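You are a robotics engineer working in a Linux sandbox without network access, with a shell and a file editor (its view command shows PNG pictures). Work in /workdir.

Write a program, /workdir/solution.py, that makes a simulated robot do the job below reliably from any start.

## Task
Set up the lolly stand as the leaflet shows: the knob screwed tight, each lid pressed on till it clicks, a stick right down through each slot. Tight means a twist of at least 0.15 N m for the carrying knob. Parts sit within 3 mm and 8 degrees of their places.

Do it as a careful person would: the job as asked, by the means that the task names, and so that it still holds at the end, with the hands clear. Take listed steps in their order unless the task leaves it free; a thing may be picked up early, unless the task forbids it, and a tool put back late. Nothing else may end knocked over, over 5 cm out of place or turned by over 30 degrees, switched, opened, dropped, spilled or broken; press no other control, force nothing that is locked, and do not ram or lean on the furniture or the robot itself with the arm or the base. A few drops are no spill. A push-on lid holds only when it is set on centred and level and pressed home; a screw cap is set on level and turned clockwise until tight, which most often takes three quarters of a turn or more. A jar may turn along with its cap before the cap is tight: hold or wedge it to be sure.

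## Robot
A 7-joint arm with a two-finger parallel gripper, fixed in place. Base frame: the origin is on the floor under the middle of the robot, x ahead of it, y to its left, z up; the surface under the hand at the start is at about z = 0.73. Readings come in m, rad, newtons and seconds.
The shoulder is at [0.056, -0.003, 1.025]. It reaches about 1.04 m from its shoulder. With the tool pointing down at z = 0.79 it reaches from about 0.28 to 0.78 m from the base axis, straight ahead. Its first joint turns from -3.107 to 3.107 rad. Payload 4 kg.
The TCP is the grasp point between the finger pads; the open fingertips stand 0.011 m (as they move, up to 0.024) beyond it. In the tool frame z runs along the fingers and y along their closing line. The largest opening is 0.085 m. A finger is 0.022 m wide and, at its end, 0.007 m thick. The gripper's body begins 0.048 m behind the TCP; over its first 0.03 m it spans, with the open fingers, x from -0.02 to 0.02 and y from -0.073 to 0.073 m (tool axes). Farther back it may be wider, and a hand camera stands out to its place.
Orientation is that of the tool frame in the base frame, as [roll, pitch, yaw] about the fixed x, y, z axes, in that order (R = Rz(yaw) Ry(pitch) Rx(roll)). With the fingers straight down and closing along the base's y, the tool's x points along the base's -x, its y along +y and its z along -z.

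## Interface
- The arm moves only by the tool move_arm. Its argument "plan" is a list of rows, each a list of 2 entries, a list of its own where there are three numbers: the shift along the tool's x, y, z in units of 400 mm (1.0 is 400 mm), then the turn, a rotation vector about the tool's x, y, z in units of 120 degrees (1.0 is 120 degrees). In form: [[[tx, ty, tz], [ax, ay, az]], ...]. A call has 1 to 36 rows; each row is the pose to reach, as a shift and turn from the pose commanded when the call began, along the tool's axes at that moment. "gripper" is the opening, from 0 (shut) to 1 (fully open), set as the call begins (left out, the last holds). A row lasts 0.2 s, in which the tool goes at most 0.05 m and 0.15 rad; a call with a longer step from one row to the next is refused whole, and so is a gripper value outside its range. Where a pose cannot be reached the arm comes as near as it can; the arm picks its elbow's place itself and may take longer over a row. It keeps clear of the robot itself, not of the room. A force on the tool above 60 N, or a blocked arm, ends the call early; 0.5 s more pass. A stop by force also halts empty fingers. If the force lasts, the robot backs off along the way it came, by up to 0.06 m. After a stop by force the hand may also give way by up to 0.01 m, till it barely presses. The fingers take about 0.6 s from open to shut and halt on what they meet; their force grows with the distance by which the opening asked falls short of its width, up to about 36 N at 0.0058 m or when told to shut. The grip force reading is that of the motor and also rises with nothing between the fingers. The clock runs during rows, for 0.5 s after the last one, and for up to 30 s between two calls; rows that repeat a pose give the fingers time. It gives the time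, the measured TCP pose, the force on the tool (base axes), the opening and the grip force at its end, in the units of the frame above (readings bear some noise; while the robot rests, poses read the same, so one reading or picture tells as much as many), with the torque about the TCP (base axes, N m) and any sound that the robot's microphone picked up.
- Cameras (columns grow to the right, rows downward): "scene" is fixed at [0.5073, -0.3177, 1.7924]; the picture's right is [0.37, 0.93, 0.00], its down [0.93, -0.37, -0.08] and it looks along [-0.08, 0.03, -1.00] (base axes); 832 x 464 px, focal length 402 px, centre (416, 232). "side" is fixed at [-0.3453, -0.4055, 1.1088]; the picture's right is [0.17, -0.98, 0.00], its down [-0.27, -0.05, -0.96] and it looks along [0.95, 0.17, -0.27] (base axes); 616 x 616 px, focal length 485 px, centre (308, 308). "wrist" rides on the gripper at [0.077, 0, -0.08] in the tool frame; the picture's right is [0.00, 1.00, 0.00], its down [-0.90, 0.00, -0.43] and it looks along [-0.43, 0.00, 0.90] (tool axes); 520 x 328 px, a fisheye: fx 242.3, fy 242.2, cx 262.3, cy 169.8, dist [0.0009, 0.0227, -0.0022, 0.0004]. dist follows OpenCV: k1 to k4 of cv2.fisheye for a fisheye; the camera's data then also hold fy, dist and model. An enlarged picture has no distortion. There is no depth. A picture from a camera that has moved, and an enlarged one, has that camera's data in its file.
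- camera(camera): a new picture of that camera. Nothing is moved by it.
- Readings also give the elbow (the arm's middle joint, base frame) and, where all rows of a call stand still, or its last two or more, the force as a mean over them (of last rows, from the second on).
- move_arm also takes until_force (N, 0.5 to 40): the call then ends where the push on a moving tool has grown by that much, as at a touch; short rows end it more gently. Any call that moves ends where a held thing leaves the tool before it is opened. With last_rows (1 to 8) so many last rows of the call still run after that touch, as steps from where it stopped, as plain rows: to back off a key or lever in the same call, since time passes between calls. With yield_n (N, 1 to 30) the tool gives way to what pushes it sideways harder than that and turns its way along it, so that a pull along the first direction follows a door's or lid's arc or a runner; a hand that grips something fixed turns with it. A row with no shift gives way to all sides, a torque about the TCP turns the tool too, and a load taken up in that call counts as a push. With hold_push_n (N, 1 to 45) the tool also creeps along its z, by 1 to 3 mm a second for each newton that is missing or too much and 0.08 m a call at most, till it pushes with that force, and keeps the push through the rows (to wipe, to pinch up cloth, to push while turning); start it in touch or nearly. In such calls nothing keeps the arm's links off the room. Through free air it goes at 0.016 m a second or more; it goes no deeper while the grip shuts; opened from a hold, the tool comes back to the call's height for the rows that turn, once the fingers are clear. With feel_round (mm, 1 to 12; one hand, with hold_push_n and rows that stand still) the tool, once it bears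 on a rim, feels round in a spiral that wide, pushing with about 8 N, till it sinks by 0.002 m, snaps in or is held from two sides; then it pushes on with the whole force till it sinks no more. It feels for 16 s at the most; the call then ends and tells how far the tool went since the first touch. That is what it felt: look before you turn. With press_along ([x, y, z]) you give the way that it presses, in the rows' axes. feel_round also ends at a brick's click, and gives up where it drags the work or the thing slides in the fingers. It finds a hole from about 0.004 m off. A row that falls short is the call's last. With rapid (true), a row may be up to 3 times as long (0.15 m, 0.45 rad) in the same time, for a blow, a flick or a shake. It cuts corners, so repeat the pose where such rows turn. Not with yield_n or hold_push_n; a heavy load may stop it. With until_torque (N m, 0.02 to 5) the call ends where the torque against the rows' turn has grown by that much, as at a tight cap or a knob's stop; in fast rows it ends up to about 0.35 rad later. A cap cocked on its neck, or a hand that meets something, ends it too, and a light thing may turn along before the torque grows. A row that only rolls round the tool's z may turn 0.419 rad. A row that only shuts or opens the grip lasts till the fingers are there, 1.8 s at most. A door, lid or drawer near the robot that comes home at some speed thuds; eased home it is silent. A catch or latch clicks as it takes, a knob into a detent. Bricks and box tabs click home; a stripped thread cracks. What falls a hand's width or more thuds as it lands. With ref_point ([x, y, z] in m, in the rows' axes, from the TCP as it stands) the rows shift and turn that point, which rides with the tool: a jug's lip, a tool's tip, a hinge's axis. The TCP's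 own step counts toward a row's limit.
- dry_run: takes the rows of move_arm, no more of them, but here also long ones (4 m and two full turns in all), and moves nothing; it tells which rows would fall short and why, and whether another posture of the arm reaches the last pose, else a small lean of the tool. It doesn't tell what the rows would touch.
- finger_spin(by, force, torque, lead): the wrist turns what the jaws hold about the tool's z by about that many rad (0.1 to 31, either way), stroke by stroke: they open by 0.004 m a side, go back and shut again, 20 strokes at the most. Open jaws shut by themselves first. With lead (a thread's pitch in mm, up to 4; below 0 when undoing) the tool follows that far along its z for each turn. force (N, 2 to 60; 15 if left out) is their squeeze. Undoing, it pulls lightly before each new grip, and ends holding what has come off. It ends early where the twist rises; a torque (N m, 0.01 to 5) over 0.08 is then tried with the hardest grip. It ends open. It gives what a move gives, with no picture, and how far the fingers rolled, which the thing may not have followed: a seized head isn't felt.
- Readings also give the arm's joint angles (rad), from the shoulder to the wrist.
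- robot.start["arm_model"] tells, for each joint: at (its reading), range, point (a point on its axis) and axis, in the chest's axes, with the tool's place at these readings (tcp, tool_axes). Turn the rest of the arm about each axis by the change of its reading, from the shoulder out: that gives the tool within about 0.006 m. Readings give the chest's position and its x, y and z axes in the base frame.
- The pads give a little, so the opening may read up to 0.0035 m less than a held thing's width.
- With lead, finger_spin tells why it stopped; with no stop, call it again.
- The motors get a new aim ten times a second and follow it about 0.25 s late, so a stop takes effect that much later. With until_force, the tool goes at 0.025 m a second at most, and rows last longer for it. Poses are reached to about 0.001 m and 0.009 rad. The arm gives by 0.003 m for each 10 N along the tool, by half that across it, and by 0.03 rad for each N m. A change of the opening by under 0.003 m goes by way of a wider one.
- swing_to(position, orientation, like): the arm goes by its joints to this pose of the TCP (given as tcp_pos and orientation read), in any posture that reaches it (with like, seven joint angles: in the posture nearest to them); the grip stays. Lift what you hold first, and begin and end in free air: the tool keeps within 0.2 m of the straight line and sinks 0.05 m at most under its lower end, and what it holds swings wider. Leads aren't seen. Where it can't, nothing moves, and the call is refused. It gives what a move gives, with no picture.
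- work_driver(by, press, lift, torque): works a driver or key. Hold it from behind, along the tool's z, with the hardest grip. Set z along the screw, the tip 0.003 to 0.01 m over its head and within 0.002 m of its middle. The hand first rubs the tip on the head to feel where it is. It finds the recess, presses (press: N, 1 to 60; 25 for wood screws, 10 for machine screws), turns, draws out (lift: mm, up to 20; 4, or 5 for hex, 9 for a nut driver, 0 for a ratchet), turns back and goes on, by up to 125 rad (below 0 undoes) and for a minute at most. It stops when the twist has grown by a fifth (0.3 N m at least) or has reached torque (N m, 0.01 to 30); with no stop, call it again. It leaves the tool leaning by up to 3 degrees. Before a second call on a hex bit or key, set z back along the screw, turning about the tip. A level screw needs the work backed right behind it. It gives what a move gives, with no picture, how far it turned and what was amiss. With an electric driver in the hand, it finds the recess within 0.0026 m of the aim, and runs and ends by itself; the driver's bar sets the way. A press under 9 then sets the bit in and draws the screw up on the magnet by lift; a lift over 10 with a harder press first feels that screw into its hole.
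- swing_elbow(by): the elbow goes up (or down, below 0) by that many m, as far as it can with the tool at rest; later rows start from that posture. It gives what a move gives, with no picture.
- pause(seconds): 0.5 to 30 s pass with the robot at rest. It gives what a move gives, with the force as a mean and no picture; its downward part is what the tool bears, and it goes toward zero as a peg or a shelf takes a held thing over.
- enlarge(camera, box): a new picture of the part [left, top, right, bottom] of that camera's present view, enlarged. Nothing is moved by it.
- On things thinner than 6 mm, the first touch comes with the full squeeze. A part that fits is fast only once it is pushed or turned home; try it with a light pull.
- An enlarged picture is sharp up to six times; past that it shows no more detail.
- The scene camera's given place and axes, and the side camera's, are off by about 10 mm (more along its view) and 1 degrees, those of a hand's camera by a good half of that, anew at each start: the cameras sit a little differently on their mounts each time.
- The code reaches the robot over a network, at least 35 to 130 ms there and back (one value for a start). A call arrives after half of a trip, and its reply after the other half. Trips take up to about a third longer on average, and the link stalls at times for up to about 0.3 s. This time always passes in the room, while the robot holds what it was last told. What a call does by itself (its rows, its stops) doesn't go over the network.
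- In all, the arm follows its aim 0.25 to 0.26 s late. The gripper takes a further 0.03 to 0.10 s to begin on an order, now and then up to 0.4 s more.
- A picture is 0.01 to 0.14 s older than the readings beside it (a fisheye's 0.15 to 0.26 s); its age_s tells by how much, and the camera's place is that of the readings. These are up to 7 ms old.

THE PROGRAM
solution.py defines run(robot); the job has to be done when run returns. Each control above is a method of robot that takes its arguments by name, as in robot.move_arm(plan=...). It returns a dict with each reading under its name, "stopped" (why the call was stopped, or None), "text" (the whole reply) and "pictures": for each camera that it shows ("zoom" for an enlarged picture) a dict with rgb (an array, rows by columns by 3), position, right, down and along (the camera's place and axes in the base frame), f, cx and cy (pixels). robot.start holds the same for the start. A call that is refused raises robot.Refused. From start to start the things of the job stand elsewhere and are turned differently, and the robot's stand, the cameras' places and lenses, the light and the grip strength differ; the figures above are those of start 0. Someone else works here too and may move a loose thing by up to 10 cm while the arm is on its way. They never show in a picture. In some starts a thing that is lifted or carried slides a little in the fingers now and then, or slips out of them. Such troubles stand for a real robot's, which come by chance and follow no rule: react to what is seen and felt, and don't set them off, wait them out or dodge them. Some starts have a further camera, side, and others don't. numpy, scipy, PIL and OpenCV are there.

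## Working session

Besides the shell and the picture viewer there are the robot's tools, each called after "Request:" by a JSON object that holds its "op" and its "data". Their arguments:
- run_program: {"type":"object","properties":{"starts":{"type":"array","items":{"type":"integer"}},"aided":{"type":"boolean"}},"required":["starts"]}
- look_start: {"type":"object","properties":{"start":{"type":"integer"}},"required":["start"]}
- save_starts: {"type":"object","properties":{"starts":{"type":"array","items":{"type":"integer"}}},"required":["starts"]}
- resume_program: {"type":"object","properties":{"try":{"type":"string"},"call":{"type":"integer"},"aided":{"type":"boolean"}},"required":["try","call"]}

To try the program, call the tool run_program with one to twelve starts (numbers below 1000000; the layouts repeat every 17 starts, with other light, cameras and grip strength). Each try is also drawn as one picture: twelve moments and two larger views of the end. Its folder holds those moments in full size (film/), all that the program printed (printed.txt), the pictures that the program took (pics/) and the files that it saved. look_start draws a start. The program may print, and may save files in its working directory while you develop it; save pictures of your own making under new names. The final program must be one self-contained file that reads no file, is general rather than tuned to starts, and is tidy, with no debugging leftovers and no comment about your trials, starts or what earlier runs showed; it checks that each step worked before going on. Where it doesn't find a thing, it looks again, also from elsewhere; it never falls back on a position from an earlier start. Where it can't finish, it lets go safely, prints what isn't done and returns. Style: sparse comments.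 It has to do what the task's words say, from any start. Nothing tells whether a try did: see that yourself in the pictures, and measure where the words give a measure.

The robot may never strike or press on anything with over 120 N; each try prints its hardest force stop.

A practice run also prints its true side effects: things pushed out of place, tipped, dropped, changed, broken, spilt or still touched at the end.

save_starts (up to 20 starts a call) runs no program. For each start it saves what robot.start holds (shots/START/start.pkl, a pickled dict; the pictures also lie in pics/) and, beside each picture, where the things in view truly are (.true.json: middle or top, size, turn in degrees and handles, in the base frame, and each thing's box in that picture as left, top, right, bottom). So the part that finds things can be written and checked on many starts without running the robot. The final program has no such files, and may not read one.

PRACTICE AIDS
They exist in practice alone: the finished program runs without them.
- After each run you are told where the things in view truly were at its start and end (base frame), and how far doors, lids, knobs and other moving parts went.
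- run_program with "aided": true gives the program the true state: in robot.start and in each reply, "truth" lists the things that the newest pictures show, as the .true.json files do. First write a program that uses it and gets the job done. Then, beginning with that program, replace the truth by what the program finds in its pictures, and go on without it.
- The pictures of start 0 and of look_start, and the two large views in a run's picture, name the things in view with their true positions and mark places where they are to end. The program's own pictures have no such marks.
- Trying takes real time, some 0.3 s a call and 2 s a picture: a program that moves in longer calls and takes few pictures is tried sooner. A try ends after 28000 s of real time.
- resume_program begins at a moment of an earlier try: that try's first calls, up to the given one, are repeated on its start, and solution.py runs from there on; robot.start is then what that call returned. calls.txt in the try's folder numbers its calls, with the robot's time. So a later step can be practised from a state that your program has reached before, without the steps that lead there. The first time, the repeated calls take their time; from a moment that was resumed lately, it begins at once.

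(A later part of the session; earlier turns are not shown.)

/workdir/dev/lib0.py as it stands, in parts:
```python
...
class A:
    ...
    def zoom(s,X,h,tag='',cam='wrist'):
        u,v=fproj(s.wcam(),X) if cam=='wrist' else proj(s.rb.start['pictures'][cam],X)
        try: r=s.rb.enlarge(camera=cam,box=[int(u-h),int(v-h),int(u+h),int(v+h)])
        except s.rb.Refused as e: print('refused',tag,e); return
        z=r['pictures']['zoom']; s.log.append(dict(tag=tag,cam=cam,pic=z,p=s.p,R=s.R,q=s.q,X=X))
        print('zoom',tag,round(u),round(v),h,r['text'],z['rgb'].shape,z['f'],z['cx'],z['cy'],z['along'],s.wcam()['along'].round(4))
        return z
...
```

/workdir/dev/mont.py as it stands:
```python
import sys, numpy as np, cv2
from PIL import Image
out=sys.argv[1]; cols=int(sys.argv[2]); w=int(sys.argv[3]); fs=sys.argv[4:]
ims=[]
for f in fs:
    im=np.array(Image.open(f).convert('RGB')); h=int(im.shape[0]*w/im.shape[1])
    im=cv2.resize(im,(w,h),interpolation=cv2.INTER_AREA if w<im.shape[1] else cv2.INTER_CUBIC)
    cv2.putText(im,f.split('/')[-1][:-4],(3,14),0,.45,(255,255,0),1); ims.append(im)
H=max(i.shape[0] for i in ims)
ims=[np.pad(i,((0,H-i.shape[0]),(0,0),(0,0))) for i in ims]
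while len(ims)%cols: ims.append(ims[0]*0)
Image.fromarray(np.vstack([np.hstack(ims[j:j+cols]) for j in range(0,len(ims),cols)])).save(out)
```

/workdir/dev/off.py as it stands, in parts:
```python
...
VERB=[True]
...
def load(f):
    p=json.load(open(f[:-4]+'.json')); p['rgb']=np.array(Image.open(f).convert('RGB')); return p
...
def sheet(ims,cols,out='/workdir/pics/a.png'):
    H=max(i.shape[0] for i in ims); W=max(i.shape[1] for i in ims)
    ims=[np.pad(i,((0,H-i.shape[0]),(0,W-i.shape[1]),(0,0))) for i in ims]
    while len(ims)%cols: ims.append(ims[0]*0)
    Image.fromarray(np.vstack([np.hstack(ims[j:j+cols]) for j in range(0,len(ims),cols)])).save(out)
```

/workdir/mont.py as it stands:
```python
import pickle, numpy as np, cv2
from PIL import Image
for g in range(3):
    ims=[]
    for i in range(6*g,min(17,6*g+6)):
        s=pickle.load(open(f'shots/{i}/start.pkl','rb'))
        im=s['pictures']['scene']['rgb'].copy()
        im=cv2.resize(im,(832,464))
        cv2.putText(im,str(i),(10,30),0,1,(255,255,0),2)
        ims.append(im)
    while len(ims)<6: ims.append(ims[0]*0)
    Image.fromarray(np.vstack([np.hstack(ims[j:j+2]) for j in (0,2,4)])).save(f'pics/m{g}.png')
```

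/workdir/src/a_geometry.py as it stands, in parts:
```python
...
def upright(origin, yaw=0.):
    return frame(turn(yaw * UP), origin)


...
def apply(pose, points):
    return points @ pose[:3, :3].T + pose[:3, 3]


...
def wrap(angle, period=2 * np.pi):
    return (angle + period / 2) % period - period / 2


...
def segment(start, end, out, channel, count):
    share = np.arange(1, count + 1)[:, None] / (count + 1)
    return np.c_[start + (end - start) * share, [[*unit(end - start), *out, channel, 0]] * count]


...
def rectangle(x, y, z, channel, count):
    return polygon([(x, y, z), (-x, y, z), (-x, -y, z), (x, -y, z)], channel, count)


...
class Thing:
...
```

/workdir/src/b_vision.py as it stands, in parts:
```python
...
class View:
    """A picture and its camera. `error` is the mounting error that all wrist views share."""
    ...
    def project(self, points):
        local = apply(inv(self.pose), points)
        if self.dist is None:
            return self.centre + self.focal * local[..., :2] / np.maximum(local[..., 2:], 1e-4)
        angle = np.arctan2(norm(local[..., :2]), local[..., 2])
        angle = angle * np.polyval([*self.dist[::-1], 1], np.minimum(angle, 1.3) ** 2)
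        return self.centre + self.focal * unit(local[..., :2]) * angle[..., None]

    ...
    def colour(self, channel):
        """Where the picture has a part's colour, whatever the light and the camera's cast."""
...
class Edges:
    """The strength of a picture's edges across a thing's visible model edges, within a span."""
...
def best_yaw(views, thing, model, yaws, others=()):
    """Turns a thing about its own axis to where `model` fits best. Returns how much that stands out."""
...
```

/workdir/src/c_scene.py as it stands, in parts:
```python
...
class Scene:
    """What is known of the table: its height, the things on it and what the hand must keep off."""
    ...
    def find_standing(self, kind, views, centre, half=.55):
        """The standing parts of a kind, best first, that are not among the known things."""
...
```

View /workdir/pics/a.png

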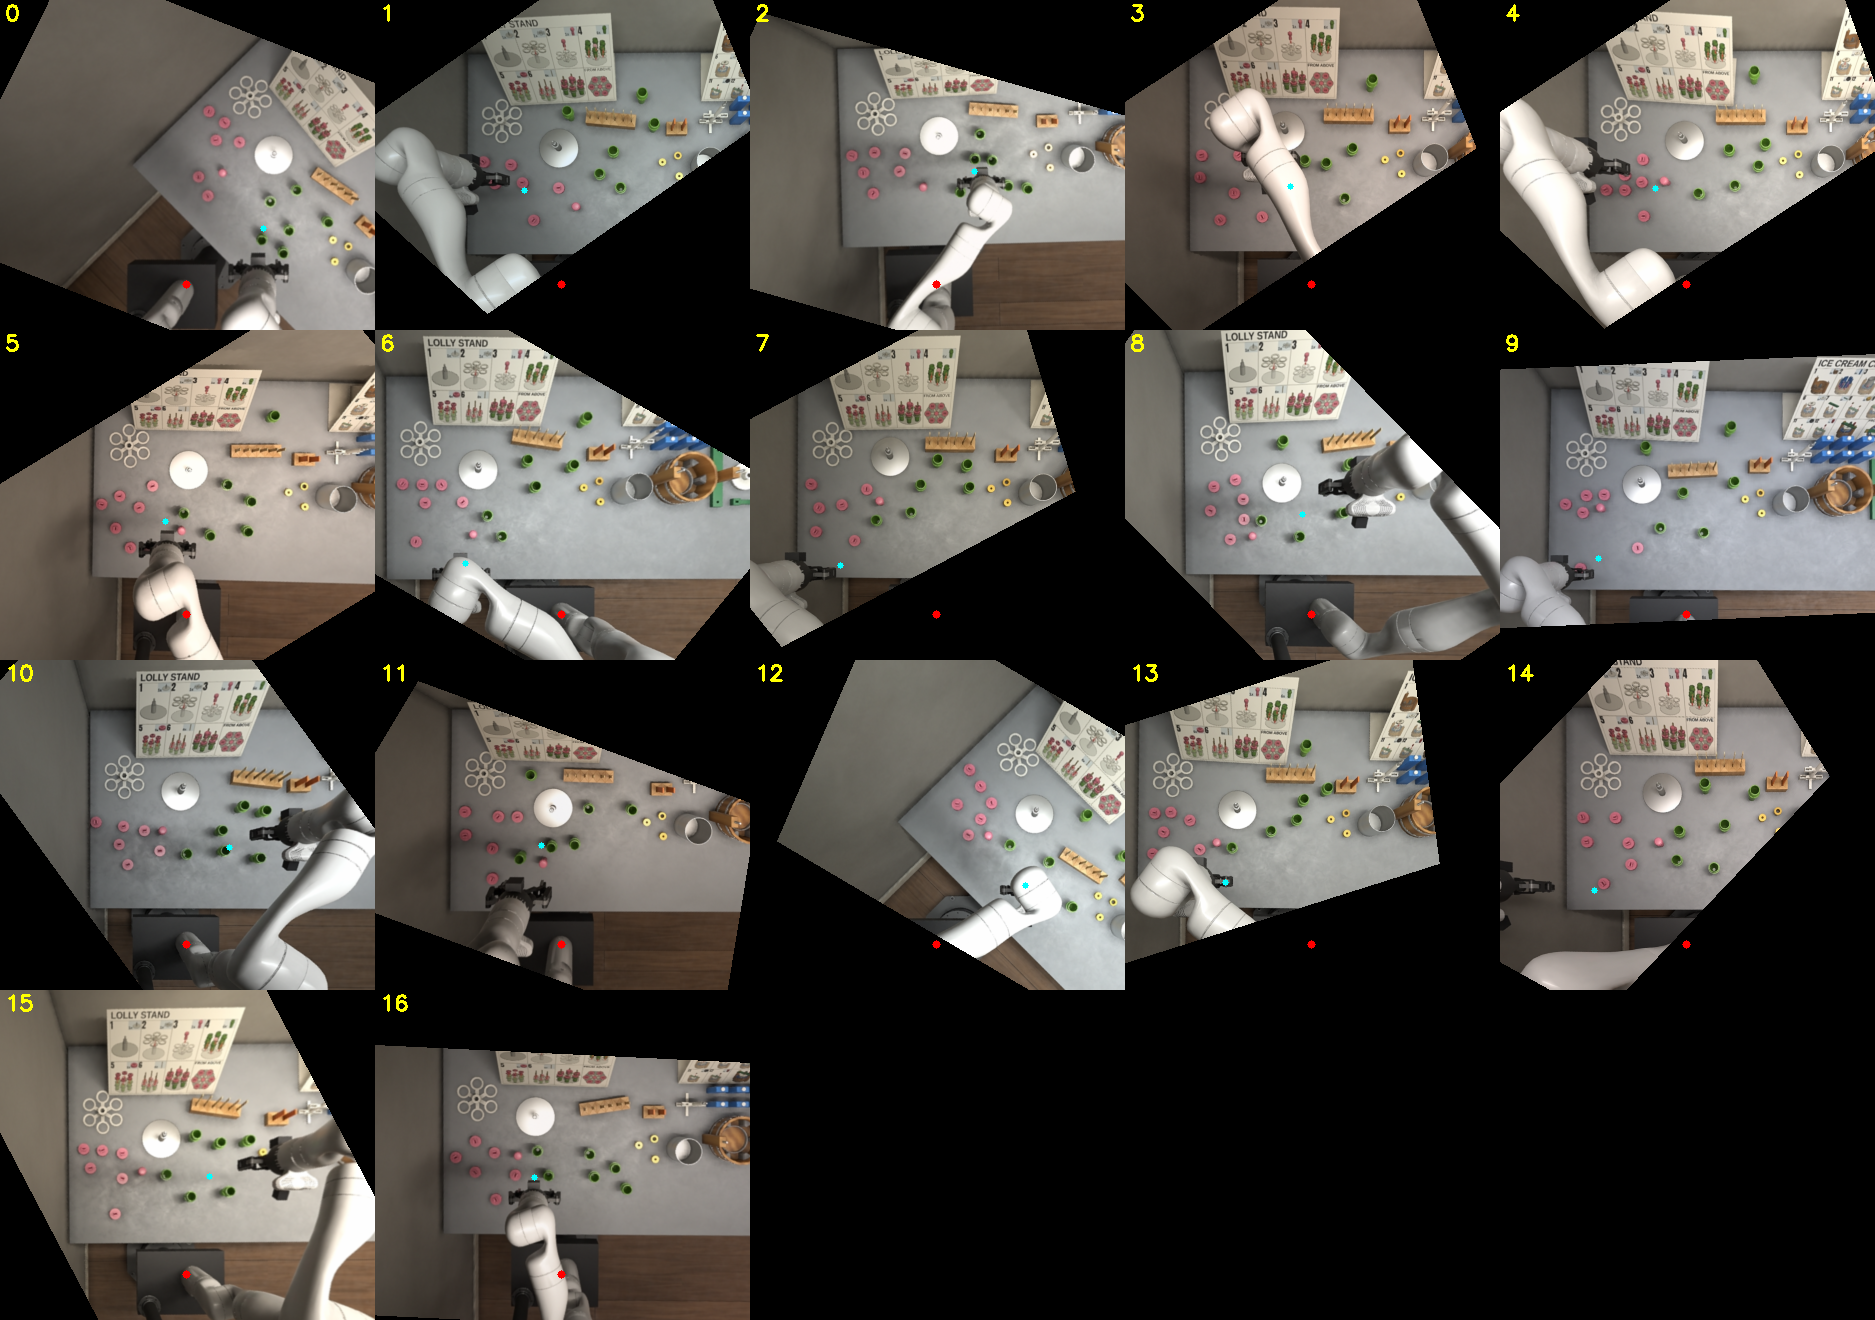

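```bash
cd /workdir; sed -n '/^def run/,$p' runs/008_start4/solution.py; cut -c1-330 runs/008_start4/printed.txt | grep -v -E '^( up| over|go|grip|   cam)' | head -70; python - <<'E'
import pickle
st=pickle.load(open('shots/0/start.pkl','rb')); print(st['arm_model']); print(st.keys())
E
```

```text
def run(robot):
    side=robot.camera(camera='side')['pictures']['side']
    class S: pass
    robot.start['pictures']['side']=side
    robot.start.update({k:v for k,v in robot.pause(seconds=.5).items() if k!='pictures'})
    a=A(robot); Z=.7309; B=np.array([.6397,.0053]); by=np.radians(-109)
    def pick(xy,zlow,w,h,t=0,op=.012,z=.95):
        R=orient(h,t); p=np.array([*xy,Z+zlow+.011*abs(np.sin(t))])-R[:,2]*tip(w)
        if t: p+=R[:,2]*[1,1,0]*.006
        a.go(a.p,gripper=(w+op)/.085); a.via(p+[0,0,.04],h,t,z); a.look(); a.go(p,step=.01,hold=1); a.grip(0)
        return p-[*xy,Z]
    def roll(by,rate,**kw):
        n=int(np.ceil(abs(by)/rate)); rows=[[[0,0,0],[0,0,by*k/n/np.radians(120)]] for k in range(1,n+1)]
        r=robot.move_arm(plan=rows,**kw); a.show('roll',r); a.sync(); print('   h',a.h,r['joint angles']); return r
    a.go(a.p,-1,0); a.go(a.p,1.5,0)
    for i in range(5):
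        a.grip(0); r=roll(3,.3,hold_push_n=8,until_torque=.08)
        if r['stopped']: break
        a.go(a.p,gripper=.5); roll(-3,.41)
    a.go(a.p,hold=5,hold_push_n=15,tag='push'); a.sync()
    for i in range(3):
        r=roll(.5,.025,hold_push_n=15,until_torque=.15)
        a.show('pause',robot.pause(seconds=.5))
        if r['moment'][2]>.2: break
    a.grip(.045); a.sync(); a.go(a.p+[0,0,.04],t=0); a.side([*B,.83]); a.go(a.p,0,0)
    # mould
    ring=B+.062*np.array([np.cos(by-np.pi/3),np.sin(by-np.pi/3)]); h=by-np.pi/3+np.pi
    off=pick([.587,-.1757],.058,.037,0); a.go(a.p+[0,0,.04]); a.look()
    a.via(np.r_[ring,Z+.075]+off,h,0,.98); a.look()
    a.go(np.r_[ring,Z+.015]+off,step=.01); a.go(np.r_[ring,Z+.002]+off,step=.002,until_force=3,tag='mould down'); a.grip(.046); a.go(a.p+[0,0,.04]); a.look(); a.side([*ring,.8])
    # lid
    off=pick([.4436,.3144],.0015,.044,-1.3,z=.92); a.go(a.p+[0,0,.04]); a.look()
    a.via(np.r_[ring,Z+.12]+off,h,0,.92); a.look()
    a.go(np.r_[ring,Z+.088]+off,step=.01); a.go(np.r_[ring,Z+.07]+off,step=.002,until_force=3,tag='lid down'); a.side([*ring,.81],30)
    for i in range(14):
        r=a.go(a.p-[0,0,.0012],hold=1,tag='press')
        if r['ft_force'][2]>35: break
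    print(r['text'])
    a.side([*ring,.81],30); a.go(a.p+[0,0,.006]); a.sync(); a.grip(.054); a.go(a.p+[0,0,.05]); a.look(); a.side([*ring,.81],30)
    slot=np.radians(113)+1.3+h-np.pi
    off=pick([.7256,-.1715],.10,.002,0,.15,z=.93); a.look(); a.go(a.p+[0,0,.05]); a.look()
    a.via(np.r_[ring,Z+.12-.008]+off,slot,.15,.98); a.look()
    a.go(np.r_[ring,Z-.008]+off,step=.004,until_force=4,tag='stick down'); a.look(); a.side([*ring,.82],40); a.grip(.014); a.go(a.p+[0,0,.05]); a.look(); a.side([*ring,.82],40)
roll 194.3 [0.6386, 0.0058, 0.8749] d [ 0.3  1.1 -0.6] F [-2.0, 1.4, 7.4] M [-0.06, 0.17, 0.03] w 0.0321 41.8 None {}
   h -1.5010011853065277 [0.188, 0.796, 0.351, 1.255, -0.271, 1.138, -1.323]
roll 198.8 [0.6376, 0.004, 0.8699] d [-1.  -1.8 -5. ] F [-0.6, 0.4, -0.5] M [-0.02, 0.01, -0.01] w 0.0424 0.0 None {}
   h 1.5010323335849023 [-0.419, 0.993, -0.97, 1.237, 0.808, 1.3, 0.976]
roll 205.5 [0.6388, 0.0058, 0.8695] d [ 1.2  1.8 -0.4] F [-1.2, 0.6, 7.4] M [0.13, -0.16, 0.06] w 0.0315 41.9 None {}
   h -1.4989999999999999 [-0.096, 0.805, -0.202, 1.243, 0.161, 1.112, -1.616]
roll 210.4 [0.6383, 0.0041, 0.8649] d [-0.5 -1.7 -4.6] F [-0.1, -0.5, -0.7] M [0.02, -0.02, 0.01] w 0.0433 0.1 None {}
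   h 1.4989968146922514 [-0.496, 1.176, -1.335, 1.23, 1.121, 1.497, 0.829]
roll 217.1 [0.6386, 0.0055, 0.8643] d [ 0.3  1.4 -0.6] F [-0.8, 1.0, 7.2] M [-0.02, 0.13, 0.01] w 0.0314 41.8 None {}
   h -1.5059968146922507 [-0.302, 0.89, -0.646, 1.244, 0.536, 1.173, -1.871]
roll 222.2 [0.6383, 0.0041, 0.8593] d [-0.3 -1.4 -5. ] F [0.6, 0.6, -0.2] M [0.01, 0.02, -0.01] w 0.0426 0.1 None {}
   h 1.4980011853065278 [-0.485, 1.136, -1.243, 1.241, 1.051, 1.431, 0.853]
roll 225.3 [0.6378, 0.004, 0.8588] d [-0.5 -0.1 -0.5] F [0.0, -0.2, -0.6] M [-0.04, 0.01, -0.04] w 0.0311 41.5 stopped in row 2: the torque grew by the amount asked; the commanded pose is now the measured one {'stopped in row 2': 'the torque grew by the amount asked; the commanded pose is now the measured one'}
   h 1.2650047779576417 [-0.476, 1.108, -1.189, 1.243, 1.007, 1.398, 0.641]
push 227.1 [0.6378, 0.004, 0.8588] d [0. 0. 0.] F [-3.7, -1.2, 14.5] M [0.04, 0.19, 0.0] w 0.0311 42.1 None {'mean force': [-3.78, -1.49, 14.6]}
roll 229.9 [0.6377, 0.004, 0.8588] d [-0.1  0.   0. ] F [0.2, -0.8, 0.8] M [-0.1, 0.03, 0.03] w 0.0311 42.5 stopped in row 5: the torque grew by the amount asked; the commanded pose is now the measured one {'stopped in row 5': 'the torque grew by the amount asked; the commanded pose is now the measured one'}
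   h 1.1570031853077491 [-0.471, 1.096, -1.161, 1.244, 0.983, 1.381, 0.543]
pause 230.9 [0.6377, 0.004, 0.8588] d [0. 0. 0.] F [-0.7, -0.4, 0.0] M [0.02, 0.05, -0.02] w 0.0311 41.9 None {'mean force': [-0.09, -0.5, 0.21]}
roll 232.1 [0.6377, 0.004, 0.8588] d [0. 0. 0.] F [0.4, -0.7, -0.2] M [-0.02, -0.03, -0.08] w 0.0311 41.5 stopped in row 3: the torque grew by the amount asked; the commanded pose is now the measured one {'stopped in row 3': 'the torque grew by the amount asked; the commanded pose is now the measured one'}
   h 1.1450031853077496 [-0.471, 1.093, -1.154, 1.244, 0.976, 1.377, 0.532]
pause 233.2 [0.6377, 0.004, 0.8588] d [0. 0. 0.] F [-0.2, 0.1, -0.4] M [0.04, 0.01, -0.08] w 0.0311 41.6 None {'mean force': [-0.31, -0.21, -0.29]}
roll 234.2 [0.6376, 0.004, 0.8588] d [-0.1  0.   0. ] F [0.4, -0.3, -0.8] M [0.03, -0.03, -0.14] w 0.0311 41.6 stopped in row 3: the torque grew by the amount asked; the commanded pose is now the measured one {'stopped in row 3': 'the torque grew by the amount asked; the commanded pose is now the measured one'}
   h 1.1270031853077498 [-0.469, 1.087, -1.147, 1.244, 0.969, 1.372, 0.518]
pause 235.3 [0.6376, 0.004, 0.8588] d [0. 0. 0.] F [1.2, -0.2, -0.3] M [-0.03, 0.03, -0.04] w 0.0311 42.0 None {'mean force': [-0.19, -0.22, 0.07]}
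mould down 258.8 [0.5791, -0.007, 0.8201] d [ 0.3 -0.5  7. ] F [0.1, -0.2, 0.9] M [0.02, -0.03, -0.01] w 0.036 41.7 stopped in row 5: the force on the tool changed by as much as was asked; the commanded pose now lies on the row's line, as far along as the tool got {'stopped in row 5': "the force on the tool changed by as much as
lid down 281.9 [0.579, -0.0055, 0.8356] d [ 0.2  1.  12. ] F [0.3, 0.4, -0.6] M [0.02, -0.01, -0.02] w 0.0436 41.7 stopped in row 6: the force on the tool changed by as much as was asked; the commanded pose now lies on the row's line, as far along as the tool got {'stopped in row 6': "the force on the tool changed by as much as 
press 283.0 [0.5787, -0.0066, 0.8347] d [-0.3 -1.1  0.3] F [0.4, -0.2, -0.8] M [0.01, -0.04, 0.01] w 0.0436 42.5 None {}
press 284.0 [0.5787, -0.0062, 0.8334] d [-0.3 -0.7  0.2] F [0.7, -0.6, -0.8] M [-0.02, -0.03, 0.01] w 0.0436 41.6 None {}
press 285.0 [0.5789, -0.0062, 0.8324] d [-0.1 -0.7  0.4] F [0.2, -0.9, 0.5] M [0.0, -0.01, 0.0] w 0.0436 41.3 None {}
press 285.9 [0.5789, -0.0063, 0.8312] d [-0.1 -0.8  0.4] F [-0.6, 0.0, -0.2] M [0.04, 0.04, 0.0] w 0.0436 41.5 None {}
press 286.9 [0.5788, -0.0064, 0.8303] d [-0.2 -0.9  0.7] F [0.1, -0.7, -0.4] M [0.0, 0.02, 0.0] w 0.0436 41.3 None {}
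press 287.9 [0.5787, -0.0064, 0.829] d [-0.3 -0.9  0.6] F [0.2, -0.5, 0.2] M [-0.01, 0.03, -0.02] w 0.0436 41.0 None {}
press 288.9 [0.5789, -0.0063, 0.8279] d [-0.1 -0.8  0.7] F [-1.7, -0.5, -0.3] M [-0.02, 0.04, 0.01] w 0.0436 41.1 None {}
press 289.9 [0.5786, -0.0062, 0.8271] d [-0.4 -0.7  1.1] F [-0.3, -0.1, 1.2] M [-0.02, 0.02, -0.02] w 0.0436 41.6 None {}
press 290.8 [0.5786, -0.0062, 0.8269] d [-0.4 -0.7  2.1] F [0.7, -1.5, 2.1] M [-0.02, -0.05, 0.01] w 0.0436 41.6 None {}
press 291.8 [0.5783, -0.0064, 0.8259] d [-0.7 -0.9  2.3] F [-2.6, -0.9, 4.8] M [-0.05, 0.01, -0.02] w 0.0436 41.8 None {'heard': 'snap'}
press 292.8 [0.5783, -0.0064, 0.8259] d [-0.7 -0.9  3.5] F [-3.8, -1.1, 7.3] M [-0.1, 0.03, 0.01] w 0.0436 41.6 None {}
press 293.8 [0.5783, -0.0064, 0.8258] d [-0.7 -0.9  4.6] F [-4.4, -0.9, 8.0] M [-0.1, 0.05, -0.04] w 0.0436 42.3 None {}
press 294.8 [0.5783, -0.0064, 0.8258] d [-0.7 -0.9  5.8] F [-4.9, -1.8, 10.3] M [-0.06, 0.1, 0.01] w 0.0436 41.4 None {}
press 295.7 [0.5784, -0.0064, 0.8258] d [-0.6 -0.9  7. ] F [-5.1, -1.9, 12.1] M [-0.08, 0.09, 0.0] w 0.0436 41.4 None {}
time: 295.7
tcp_pos: [0.5784, -0.0064, 0.8258]
orientation: [-3.14, -0.002, 0.195]
ft_force: [-5.1, -1.9, 12.1]
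moment: [-0.08, 0.09, 0.0]
width: 0.0436
grasp_force: 41.4
joint angles: [-0.524, 0.96, -0.962, 1.527, 0.846, 1.11, -0.435]
elbow: [0.3519, -0.1773, 1.2693]
joints allow a turn about the tool's z of: [4.014, -3.665]
chest position: [-0.0003, 0.0002, 1.0248]
chest axes: [[1.0, 0.0, 0.0003], [0.0, 1.0, 0.0], [-0.0003, 0.0, 1.0]]
stick down 320.7 [0.5763, -0.0062, 0.8599] d [ 0.1  0.3 11.7] F [0.3, -0.5, 0.8] M [0.01, 0.06, 0.03] w 0.0023 35.8 stopped in row 29: the force on the tool changed by as much as was asked; the commanded pose now lies on the row's line, as far along as the tool got {'stopped in row 29': "the force on the tool changed by as much 
{'at': [-0.95539, 0.16319, -0.00401, 1.50029, 0.00052, 1.47812, -2.19039], 'range': [[-3.05433, 3.05433], [-2.19911, 2.19911], [-3.05433, 3.05433], [0.03491, 2.53073], [-3.05433, 3.05433], [-2.04204, 2.04204], [-3.05433, 3.05433]], 'point': [[0.06, 0.0, -0.1284], [0.0556, -0.0031, 0.0], [0.0701, -0.0347, 0.2076], [0.095, -0.0589, 0.4152], [0.2207, -0.2242, 0.3959], [0.2821, -0.3099, 0.3861], [0.2822, -0.3098, 0.2186]], 'axis': [[0.0, 0.0, 1.0], [0.8166, 0.5772, 0.0], [-0.0937, 0.1326, -0.9867], [0.8143, 0.5805, 0.0007], [-0.578, 0.8108, 0.0925], [0.8143, 0.5805, 0.0001], [0.0, 0.0, 1.0]], 'slides': [False, False, False, False, False, False, False], 'tcp': [0.2822, -0.3098, 0.0766], 'tool_axes': [[-1.0, 0.0003, 0.0], [0.0003, 1.0, 0.0], [0.0, 0.0, -1.0]]}
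dict_keys(['stopped', 'text', 'time', 'tcp_pos', 'orientation', 'ft_force', 'moment', 'width', 'grasp_force', 'joint angles', 'elbow', 'chest position', 'chest axes', 'pictures', 'arm_model'])
```

```bash
cd /workdir; ls runs/004_start4/pics runs/005_start4/pics | grep png | tr '\n' ' '; python dev/mont.py pics/a.png 5 380 runs/008_start4/pics/*zoom.png
```

```text
000_scene.png 000_side.png 000_wrist.png 011_zoom.png 016_zoom.png 021_zoom.png 027_zoom.png 031_zoom.png 034_zoom.png 046_zoom.png 047_zoom.png 054_zoom.png 055_zoom.png 065_zoom.png 066_zoom.png 072_zoom.png 073_zoom.png 077_zoom.png 078_zoom.png 084_zoom.png 085_zoom.png 091_zoom.png 092_zoom.png 098_zoom.png 099_zoom.png 105_zoom.png 106_zoom.png 110_zoom.png 111_zoom.png 117_zoom.png 118_zoom.png 121_zoom.png 122_zoom.png 130_zoom.png 135_zoom.png 141_zoom.png 147_zoom.png 154_zoom.png 159_zoom.png 165_zoom.png 172_zoom.png 178_zoom.png 183_zoom.png 189_zoom.png 194_zoom.png 200_zoom.png 205_zoom.png 209_wrist.png 212_wrist.png 216_wrist.png 000_scene.png 000_side.png 000_wrist.png 009_zoom.png 011_zoom.png 015_zoom.png 020_zoom.png 021_zoom.png 023_zoom.png 028_zoom.png 034_zoom.png 037_zoom.png 040_zoom.png 045_zoom.png 048_zoom.png 052_zoom.png 055_zoom.png 058_zoom.png 060_zoom.png 
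```

View /workdir/pics/a.png

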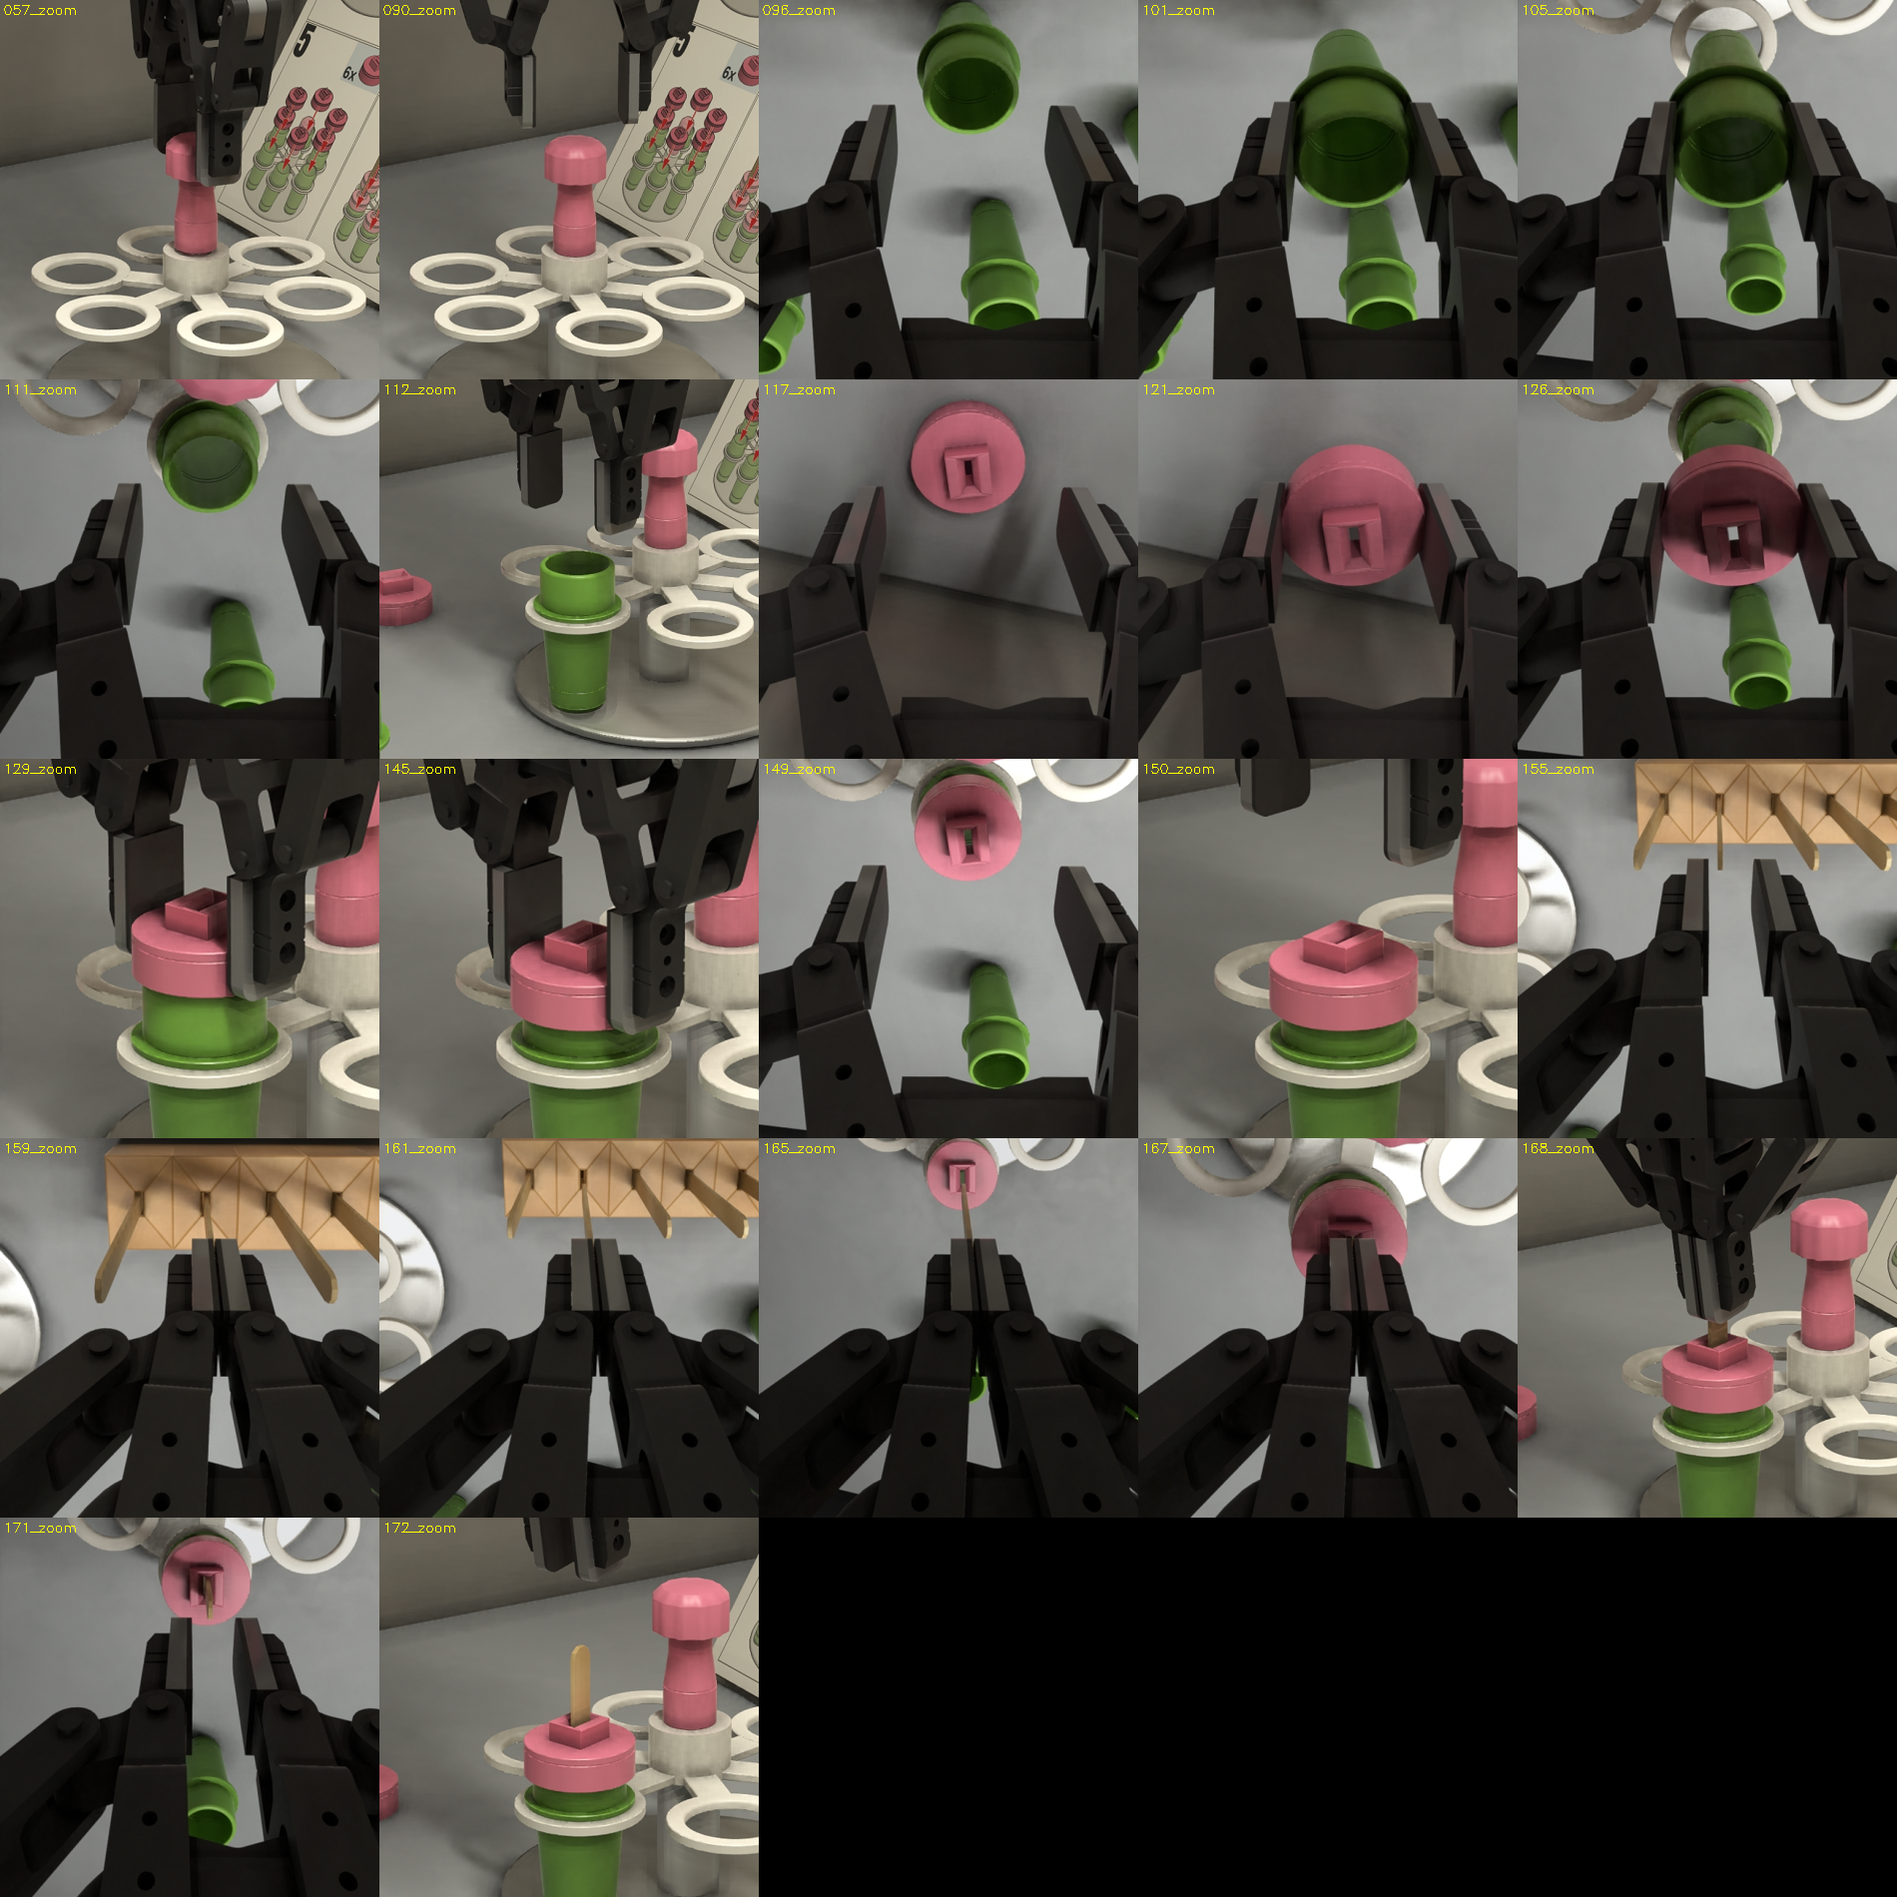

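```bash
cd /workdir; cat > dev/t7.py <<'E'
exec(open('/workdir/dev/off.py').read())
VERB[0]=False
ims=[]
fs=sorted(glob.glob('runs/004_start4/pics/*zoom.png'))+['runs/008_start4/pics/117_zoom.png']
for f in fs:
    p=load(f)
    if p['position'][2]>1.25 or p['position'][0]<0: continue
    v=View(p,np.zeros(6)); m=v.colour(PINK)
    if m.mean()<.01: continue
    sc=Scene(); sc.table=.7309
    ys,xs=np.nonzero(m); d=np.array(p['along'])+(np.median(xs)-p['cx'])/p['f']*np.array(p['right'])+(np.median(ys)-p['cy'])/p['f']*np.array(p['down'])
    X=p['position']+d*(.745-p['position'][2])/d[2]
    L=sc.find_standing('lid',[v],X,.1)
    print(f,np.round(p['position'],3),p['f'],len(L))
    for l in L[:1]:
        fit([v],[l],[],.002,np.array([.02,.02,.02,.02,.02,.1]))
        x,y=np.meshgrid(np.arange(-.024,.024,.00015),np.arange(.024,-.024,-.00015))
        im=cv2.remap(v.raw,v.project(apply(l.pose,np.stack([x,y,x*0+.022],-1))).astype(np.float32),None,cv2.INTER_CUBIC)
        ims.append(im); print('   ',l.origin)
sheet(ims,5)
E
python dev/t7.py
```

```text
runs/004_start4/pics/065_zoom.png [0.476 0.127 0.981] 594.3 0
runs/004_start4/pics/084_zoom.png [ 0.634 -0.162  0.984] 594.3 1
    [0.4981 0.2479 0.7215]
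runs/004_start4/pics/085_zoom.png [ 0.634 -0.162  0.984] 1376.0 0
runs/004_start4/pics/117_zoom.png [0.689 0.107 0.997] 494.1 0
runs/004_start4/pics/130_zoom.png [0.483 0.072 0.98 ] 1399.2 0
runs/004_start4/pics/135_zoom.png [0.644 0.075 0.926] 1399.2 0
runs/004_start4/pics/141_zoom.png [ 0.472 -0.145  0.917] 1399.2 0
runs/004_start4/pics/147_zoom.png [0.591 0.258 0.918] 1399.2 0
runs/004_start4/pics/154_zoom.png [0.444 0.211 0.958] 1399.2 0
runs/004_start4/pics/159_zoom.png [0.572 0.15  0.928] 1399.2 0
runs/004_start4/pics/165_zoom.png [0.319 0.145 0.928] 1399.2 0
runs/004_start4/pics/194_zoom.png [ 0.458 -0.204  0.974] 436.1 0
runs/004_start4/pics/200_zoom.png [ 0.458 -0.204  0.974] 436.8 0
runs/004_start4/pics/205_zoom.png [ 0.458 -0.204  0.974] 439.5 0
runs/008_start4/pics/117_zoom.png [0.464 0.241 0.874] 578.8 0
```

```bash
cd /workdir; cat > dev/t7.py <<'E'
exec(open('/workdir/dev/off.py').read())
VERB[0]=False
ims=[]; keep=[]
fs=[f'runs/004_start4/pics/{k:03d}_zoom.png' for k in (130,135,141,147,154,159,165)]+[f'runs/008_start4/pics/{k}_zoom.png' for k in (117,121,126,149)]
for f in fs:
    p=load(f)
    v=View(p,np.zeros(6),.05); m=v.channels[PINK]>30
    if m.mean()<.01: continue
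    m[:30]=0
    ys,xs=np.nonzero(m); d=np.array(p['along'])+(np.median(xs)-p['cx'])/p['f']*np.array(p['right'])+(np.median(ys)-p['cy'])/p['f']*np.array(p['down'])
    dist=.0235*p['f']/np.sqrt(m.sum()/np.pi); X=p['position']+d*dist
    l=Thing('lid',upright(X-.008*UP))
    for i in range(3): sh=fit([v],[l],[],.005,np.array([.02,.02,.02,.0001,.0001,.1]),upright(l.origin))
    x,y=np.meshgrid(np.arange(-.024,.024,.00015),np.arange(.024,-.024,-.00015))
    im=cv2.remap(v.raw,v.project(apply(l.pose,np.stack([x,y,x*0+.022],-1))).astype(np.float32),None,cv2.INTER_CUBIC)
    ims.append(im); print(f,l.origin,sh); keep.append((p,l.pose))
pickle.dump(keep,open('/tmp/lids.pkl','wb'))
sheet(ims,5)
E
python dev/t7.py
```

```text
runs/004_start4/pics/130_zoom.png [0.471  0.0634 0.6729] 0.7157894736842105
runs/004_start4/pics/135_zoom.png [0.4231 0.0668 0.7236] 0.4457831325301205
runs/004_start4/pics/141_zoom.png [0.4689 0.0496 0.7908] 0.15384615384615385
runs/004_start4/pics/147_zoom.png [0.4557 0.0267 0.737 ] 0.4146341463414634
runs/004_start4/pics/154_zoom.png [0.4367 0.3184 0.7177] 0.9642857142857143
runs/004_start4/pics/159_zoom.png [0.4328 0.3171 0.7205] 0.9642857142857143
runs/004_start4/pics/165_zoom.png [0.4431 0.3254 0.7212] 0.9285714285714286
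runs/008_start4/pics/117_zoom.png [0.4355 0.3158 0.7175] 0.9285714285714286
runs/008_start4/pics/121_zoom.png [0.436  0.3163 0.7585] 0.8059701492537313
runs/008_start4/pics/126_zoom.png [ 0.5671 -0.0149  0.8179] 0.3333333333333333
runs/008_start4/pics/149_zoom.png [ 0.5775 -0.0142  0.7899] 0.9759036144578314
```

View /workdir/pics/a.png

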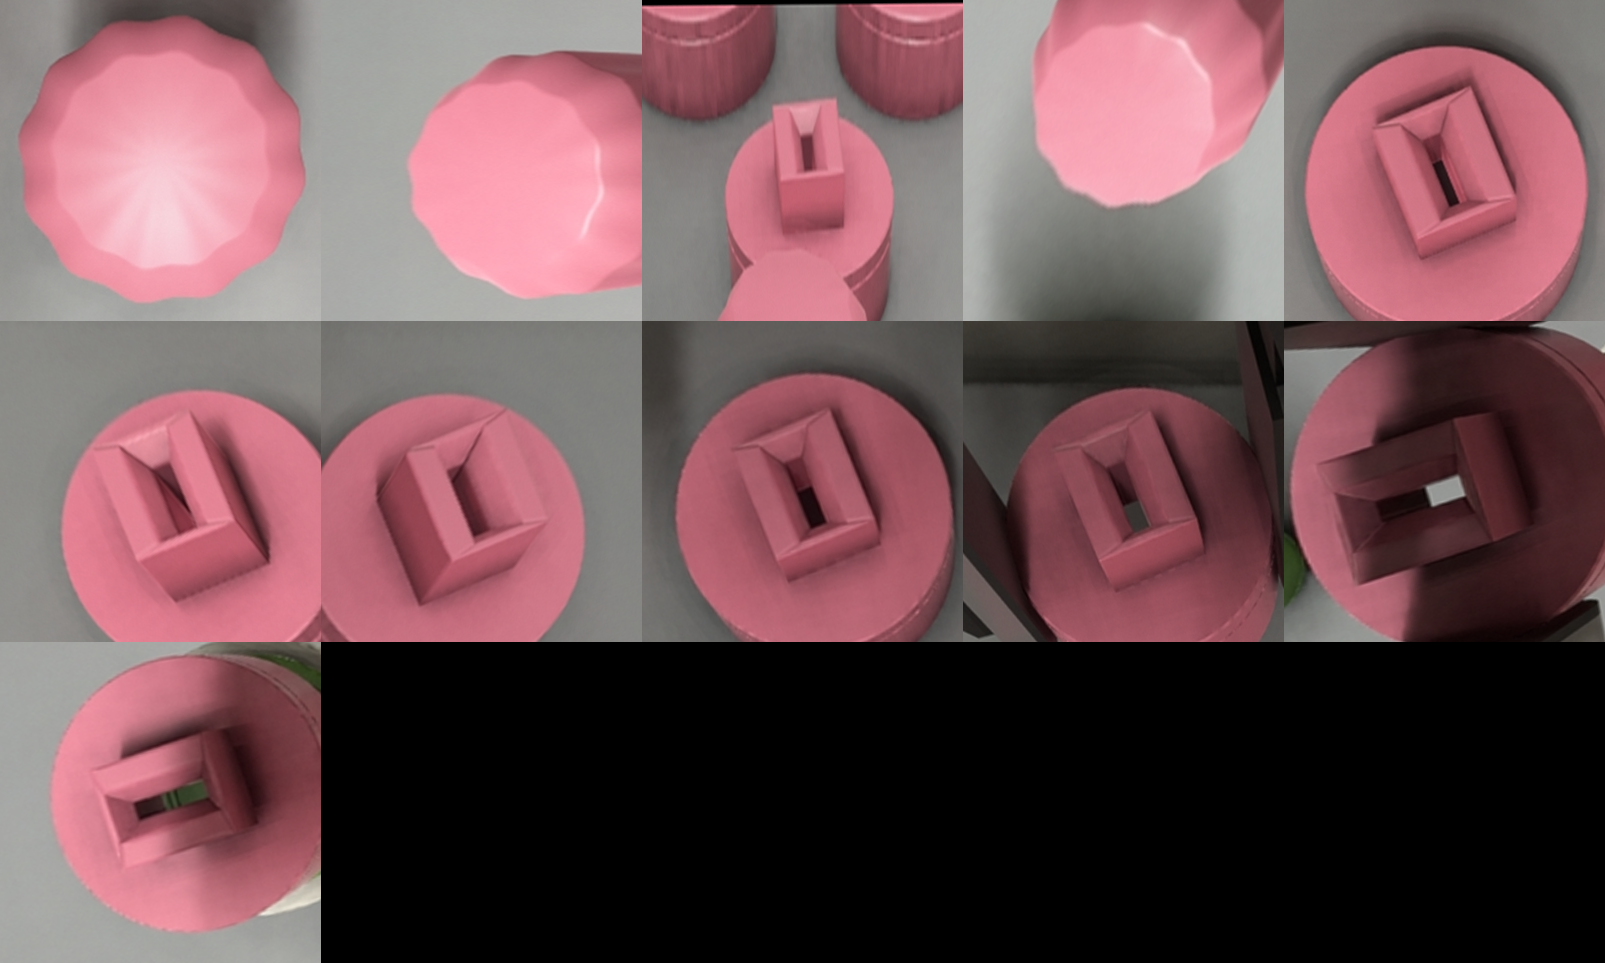

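```bash
cd /workdir; cat > dev/t8.py <<'E'
exec(open('/workdir/dev/off.py').read())
K=pickle.load(open('/tmp/lids.pkl','rb'))
D=[]
for k,y in zip((4,5,6,7,8,10),(112,112,112,112,112,17)):
    p,pose=K[k]; D.append((View(p,np.zeros(6),.05),upright(pose[:3,3],np.radians(y))))
def sc(model,dy=0):
    out=[]
    for v,pose in D:
        e=Edges(v,Thing('lid',pose@upright((0,0,0),dy)),[],0,model); out.append(np.tanh(np.maximum(e.strength[:,2:5].max(1),0)/.05).mean())
    return np.mean(out)
for name,g in (('long',lambda a,z:np.vstack([segment(np.array([-.005,s*a,z]),np.array([.005,s*a,z]),np.array([0,s,0.]),PLAIN,10) for s in(1,-1)])),('short',lambda a,z:np.vstack([segment(np.array([s*a,-.0013,z]),np.array([s*a,.0013,z]),np.array([s,0,0.]),PLAIN,10) for s in(1,-1)]))):
    A=np.arange(.0008,.012,.0002); Z=np.arange(.008,.026,.0004)
    M=np.array([[sc(g(a,z)) for a in A] for z in Z])
    pk=(M==maximum_filter(M,5))&(M>.5*M.max())
    print(name,[(round(A[j],4),round(Z[i],4),round(M[i,j],2)) for i,j in zip(*np.nonzero(pk))])
E
python dev/t8.py | sed 's/np.float64//g;s/np.float32//g'
```

```text
long [((0.0044), (0.0088), (0.58)), ((0.0018), (0.0112), (0.64)), ((0.0036), (0.0128), (0.67)), ((0.0044), (0.0128), (0.68)), ((0.008), (0.0128), (0.83)), ((0.0088), (0.0136), (0.86)), ((0.0104), (0.0152), (0.79)), ((0.0022), (0.0156), (0.86)), ((0.0034), (0.0164), (0.79)), ((0.0084), (0.0164), (0.88)), ((0.0108), (0.018), (0.76)), ((0.0016), (0.0192), (0.99)), ((0.01), (0.0192), (0.74)), ((0.0036), (0.0212), (0.87)), ((0.0082), (0.0212), (0.95)), ((0.01), (0.0236), (0.71)), ((0.0032), (0.0252), (0.78)), ((0.0082), (0.0252), (0.82))]
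short [((0.001), (0.008), (0.64)), ((0.0016), (0.008), (0.65)), ((0.0028), (0.008), (0.63)), ((0.004), (0.0084), (0.7)), ((0.0008), (0.0092), (0.63)), ((0.0064), (0.0092), (0.8)), ((0.006), (0.0104), (0.79)), ((0.0008), (0.0116), (0.59)), ((0.0088), (0.0128), (0.87)), ((0.0012), (0.0132), (0.65)), ((0.004), (0.0136), (0.82)), ((0.0088), (0.0152), (0.81)), ((0.0114), (0.0184), (0.93)), ((0.0014), (0.0188), (0.77)), ((0.0058), (0.0188), (0.99)), ((0.0008), (0.02), (0.81)), ((0.0118), (0.0216), (0.67)), ((0.0036), (0.022), (0.75)), ((0.0082), (0.022), (0.99)), ((0.0024), (0.0228), (0.72)), ((0.0096), (0.0232), (0.81)), ((0.006), (0.0244), (0.7)), ((0.0106), (0.0244), (0.8)), ((0.0052), (0.0248), (0.68)), ((0.0008), (0.0252), (0.68)), ((0.0026), (0.0252), (0.65)), ((0.0044), (0.0256), (0.67))]
```

```bash
cd /workdir; cat > dev/t8.py <<'E'
exec(open('/workdir/dev/off.py').read())
K=pickle.load(open('/tmp/lids.pkl','rb'))
def rect(x,y,z,n,m): 
    r=rectangle(x,y,z,PLAIN,n); return r
slot=np.vstack([segment(np.array([-.0056,s*.0015,.0188]),np.array([.0056,s*.0015,.0188]),np.array([0,s,0.]),PLAIN,14) for s in(1,-1)])
top=rectangle(.0092,.008,.0215,PLAIN,10); foot=rectangle(.0092,.008,.0134,PLAIN,10)
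for k in (4,5,6,7,8,10):
    p,pose=K[k]; v=View(p,np.zeros(6),.05)
    for nm,model in (('slot',slot),('top',top),('all',np.vstack([slot,top,foot]))):
        Y=np.radians(np.arange(0,180,2)); S=[]
        for y in Y:
            e=Edges(v,Thing('lid',upright(pose[:3,3],y)),[],0,model); S.append(np.tanh(np.maximum(e.strength[:,2:5].max(1),0)/.15).mean())
        S=np.array(S); i=S.argmax(); far=abs(wrap(Y-Y[i],np.pi))>.6
        l=Thing('lid',upright(pose[:3,3])); best_yaw([v],l,model,Y)
        print(k,nm,round(np.degrees(l.yaw)%180,1),S.max().round(2),S[far].max().round(2),np.median(S).round(2),end=' | ')
    print()
E
python dev/t8.py; grep -n "lid" runs/008_start4/printed.txt | head -3 | cut -c1-100;  python - <<'E'
import json
for t in json.load(open('/workdir/shots/4/pics/000_scene.true.json'))['things']: 
    if 'lid' in t['name']: print(t)
E
```

```text
4 slot 114.0 0.73 0.55 0.43 | 4 top 111.4 0.77 0.56 0.39 | 4 all 112.3 0.59 0.4 0.36 | 
5 slot 112.2 0.93 0.47 0.41 | 5 top 112.4 0.62 0.46 0.3 | 5 all 112.0 0.66 0.38 0.34 | 
6 slot 113.8 0.96 0.6 0.52 | 6 top 112.4 0.56 0.39 0.25 | 6 all 112.3 0.67 0.35 0.33 | 
7 slot 112.1 0.96 0.65 0.56 | 7 top 113.1 0.78 0.6 0.43 | 7 all 112.3 0.77 0.48 0.44 | 
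8 slot 110.1 0.9 0.53 0.41 | 8 top 113.4 0.66 0.55 0.34 | 8 all 112.1 0.63 0.43 0.36 | 
10 slot 15.9 0.92 0.63 0.58 | 10 top 21.2 0.6 0.52 0.43 | 10 all 19.6 0.69 0.52 0.49 | 
69:lid down 281.9 [0.579, -0.0055, 0.8356] d [ 0.2  1.  12. ] F [0.3, 0.4, -0.6] M [0.02, -0.01, -0.
{'name': 'mould lid', 'centre': [0.443, 0.314, 0.741], 'size': [0.044, 0.044, 0.022], 'yaw': 113.0, 'tilt': 0, 'foot_top_z': [0.73, 0.752], 'box': [207, 197, 232, 220]}
```

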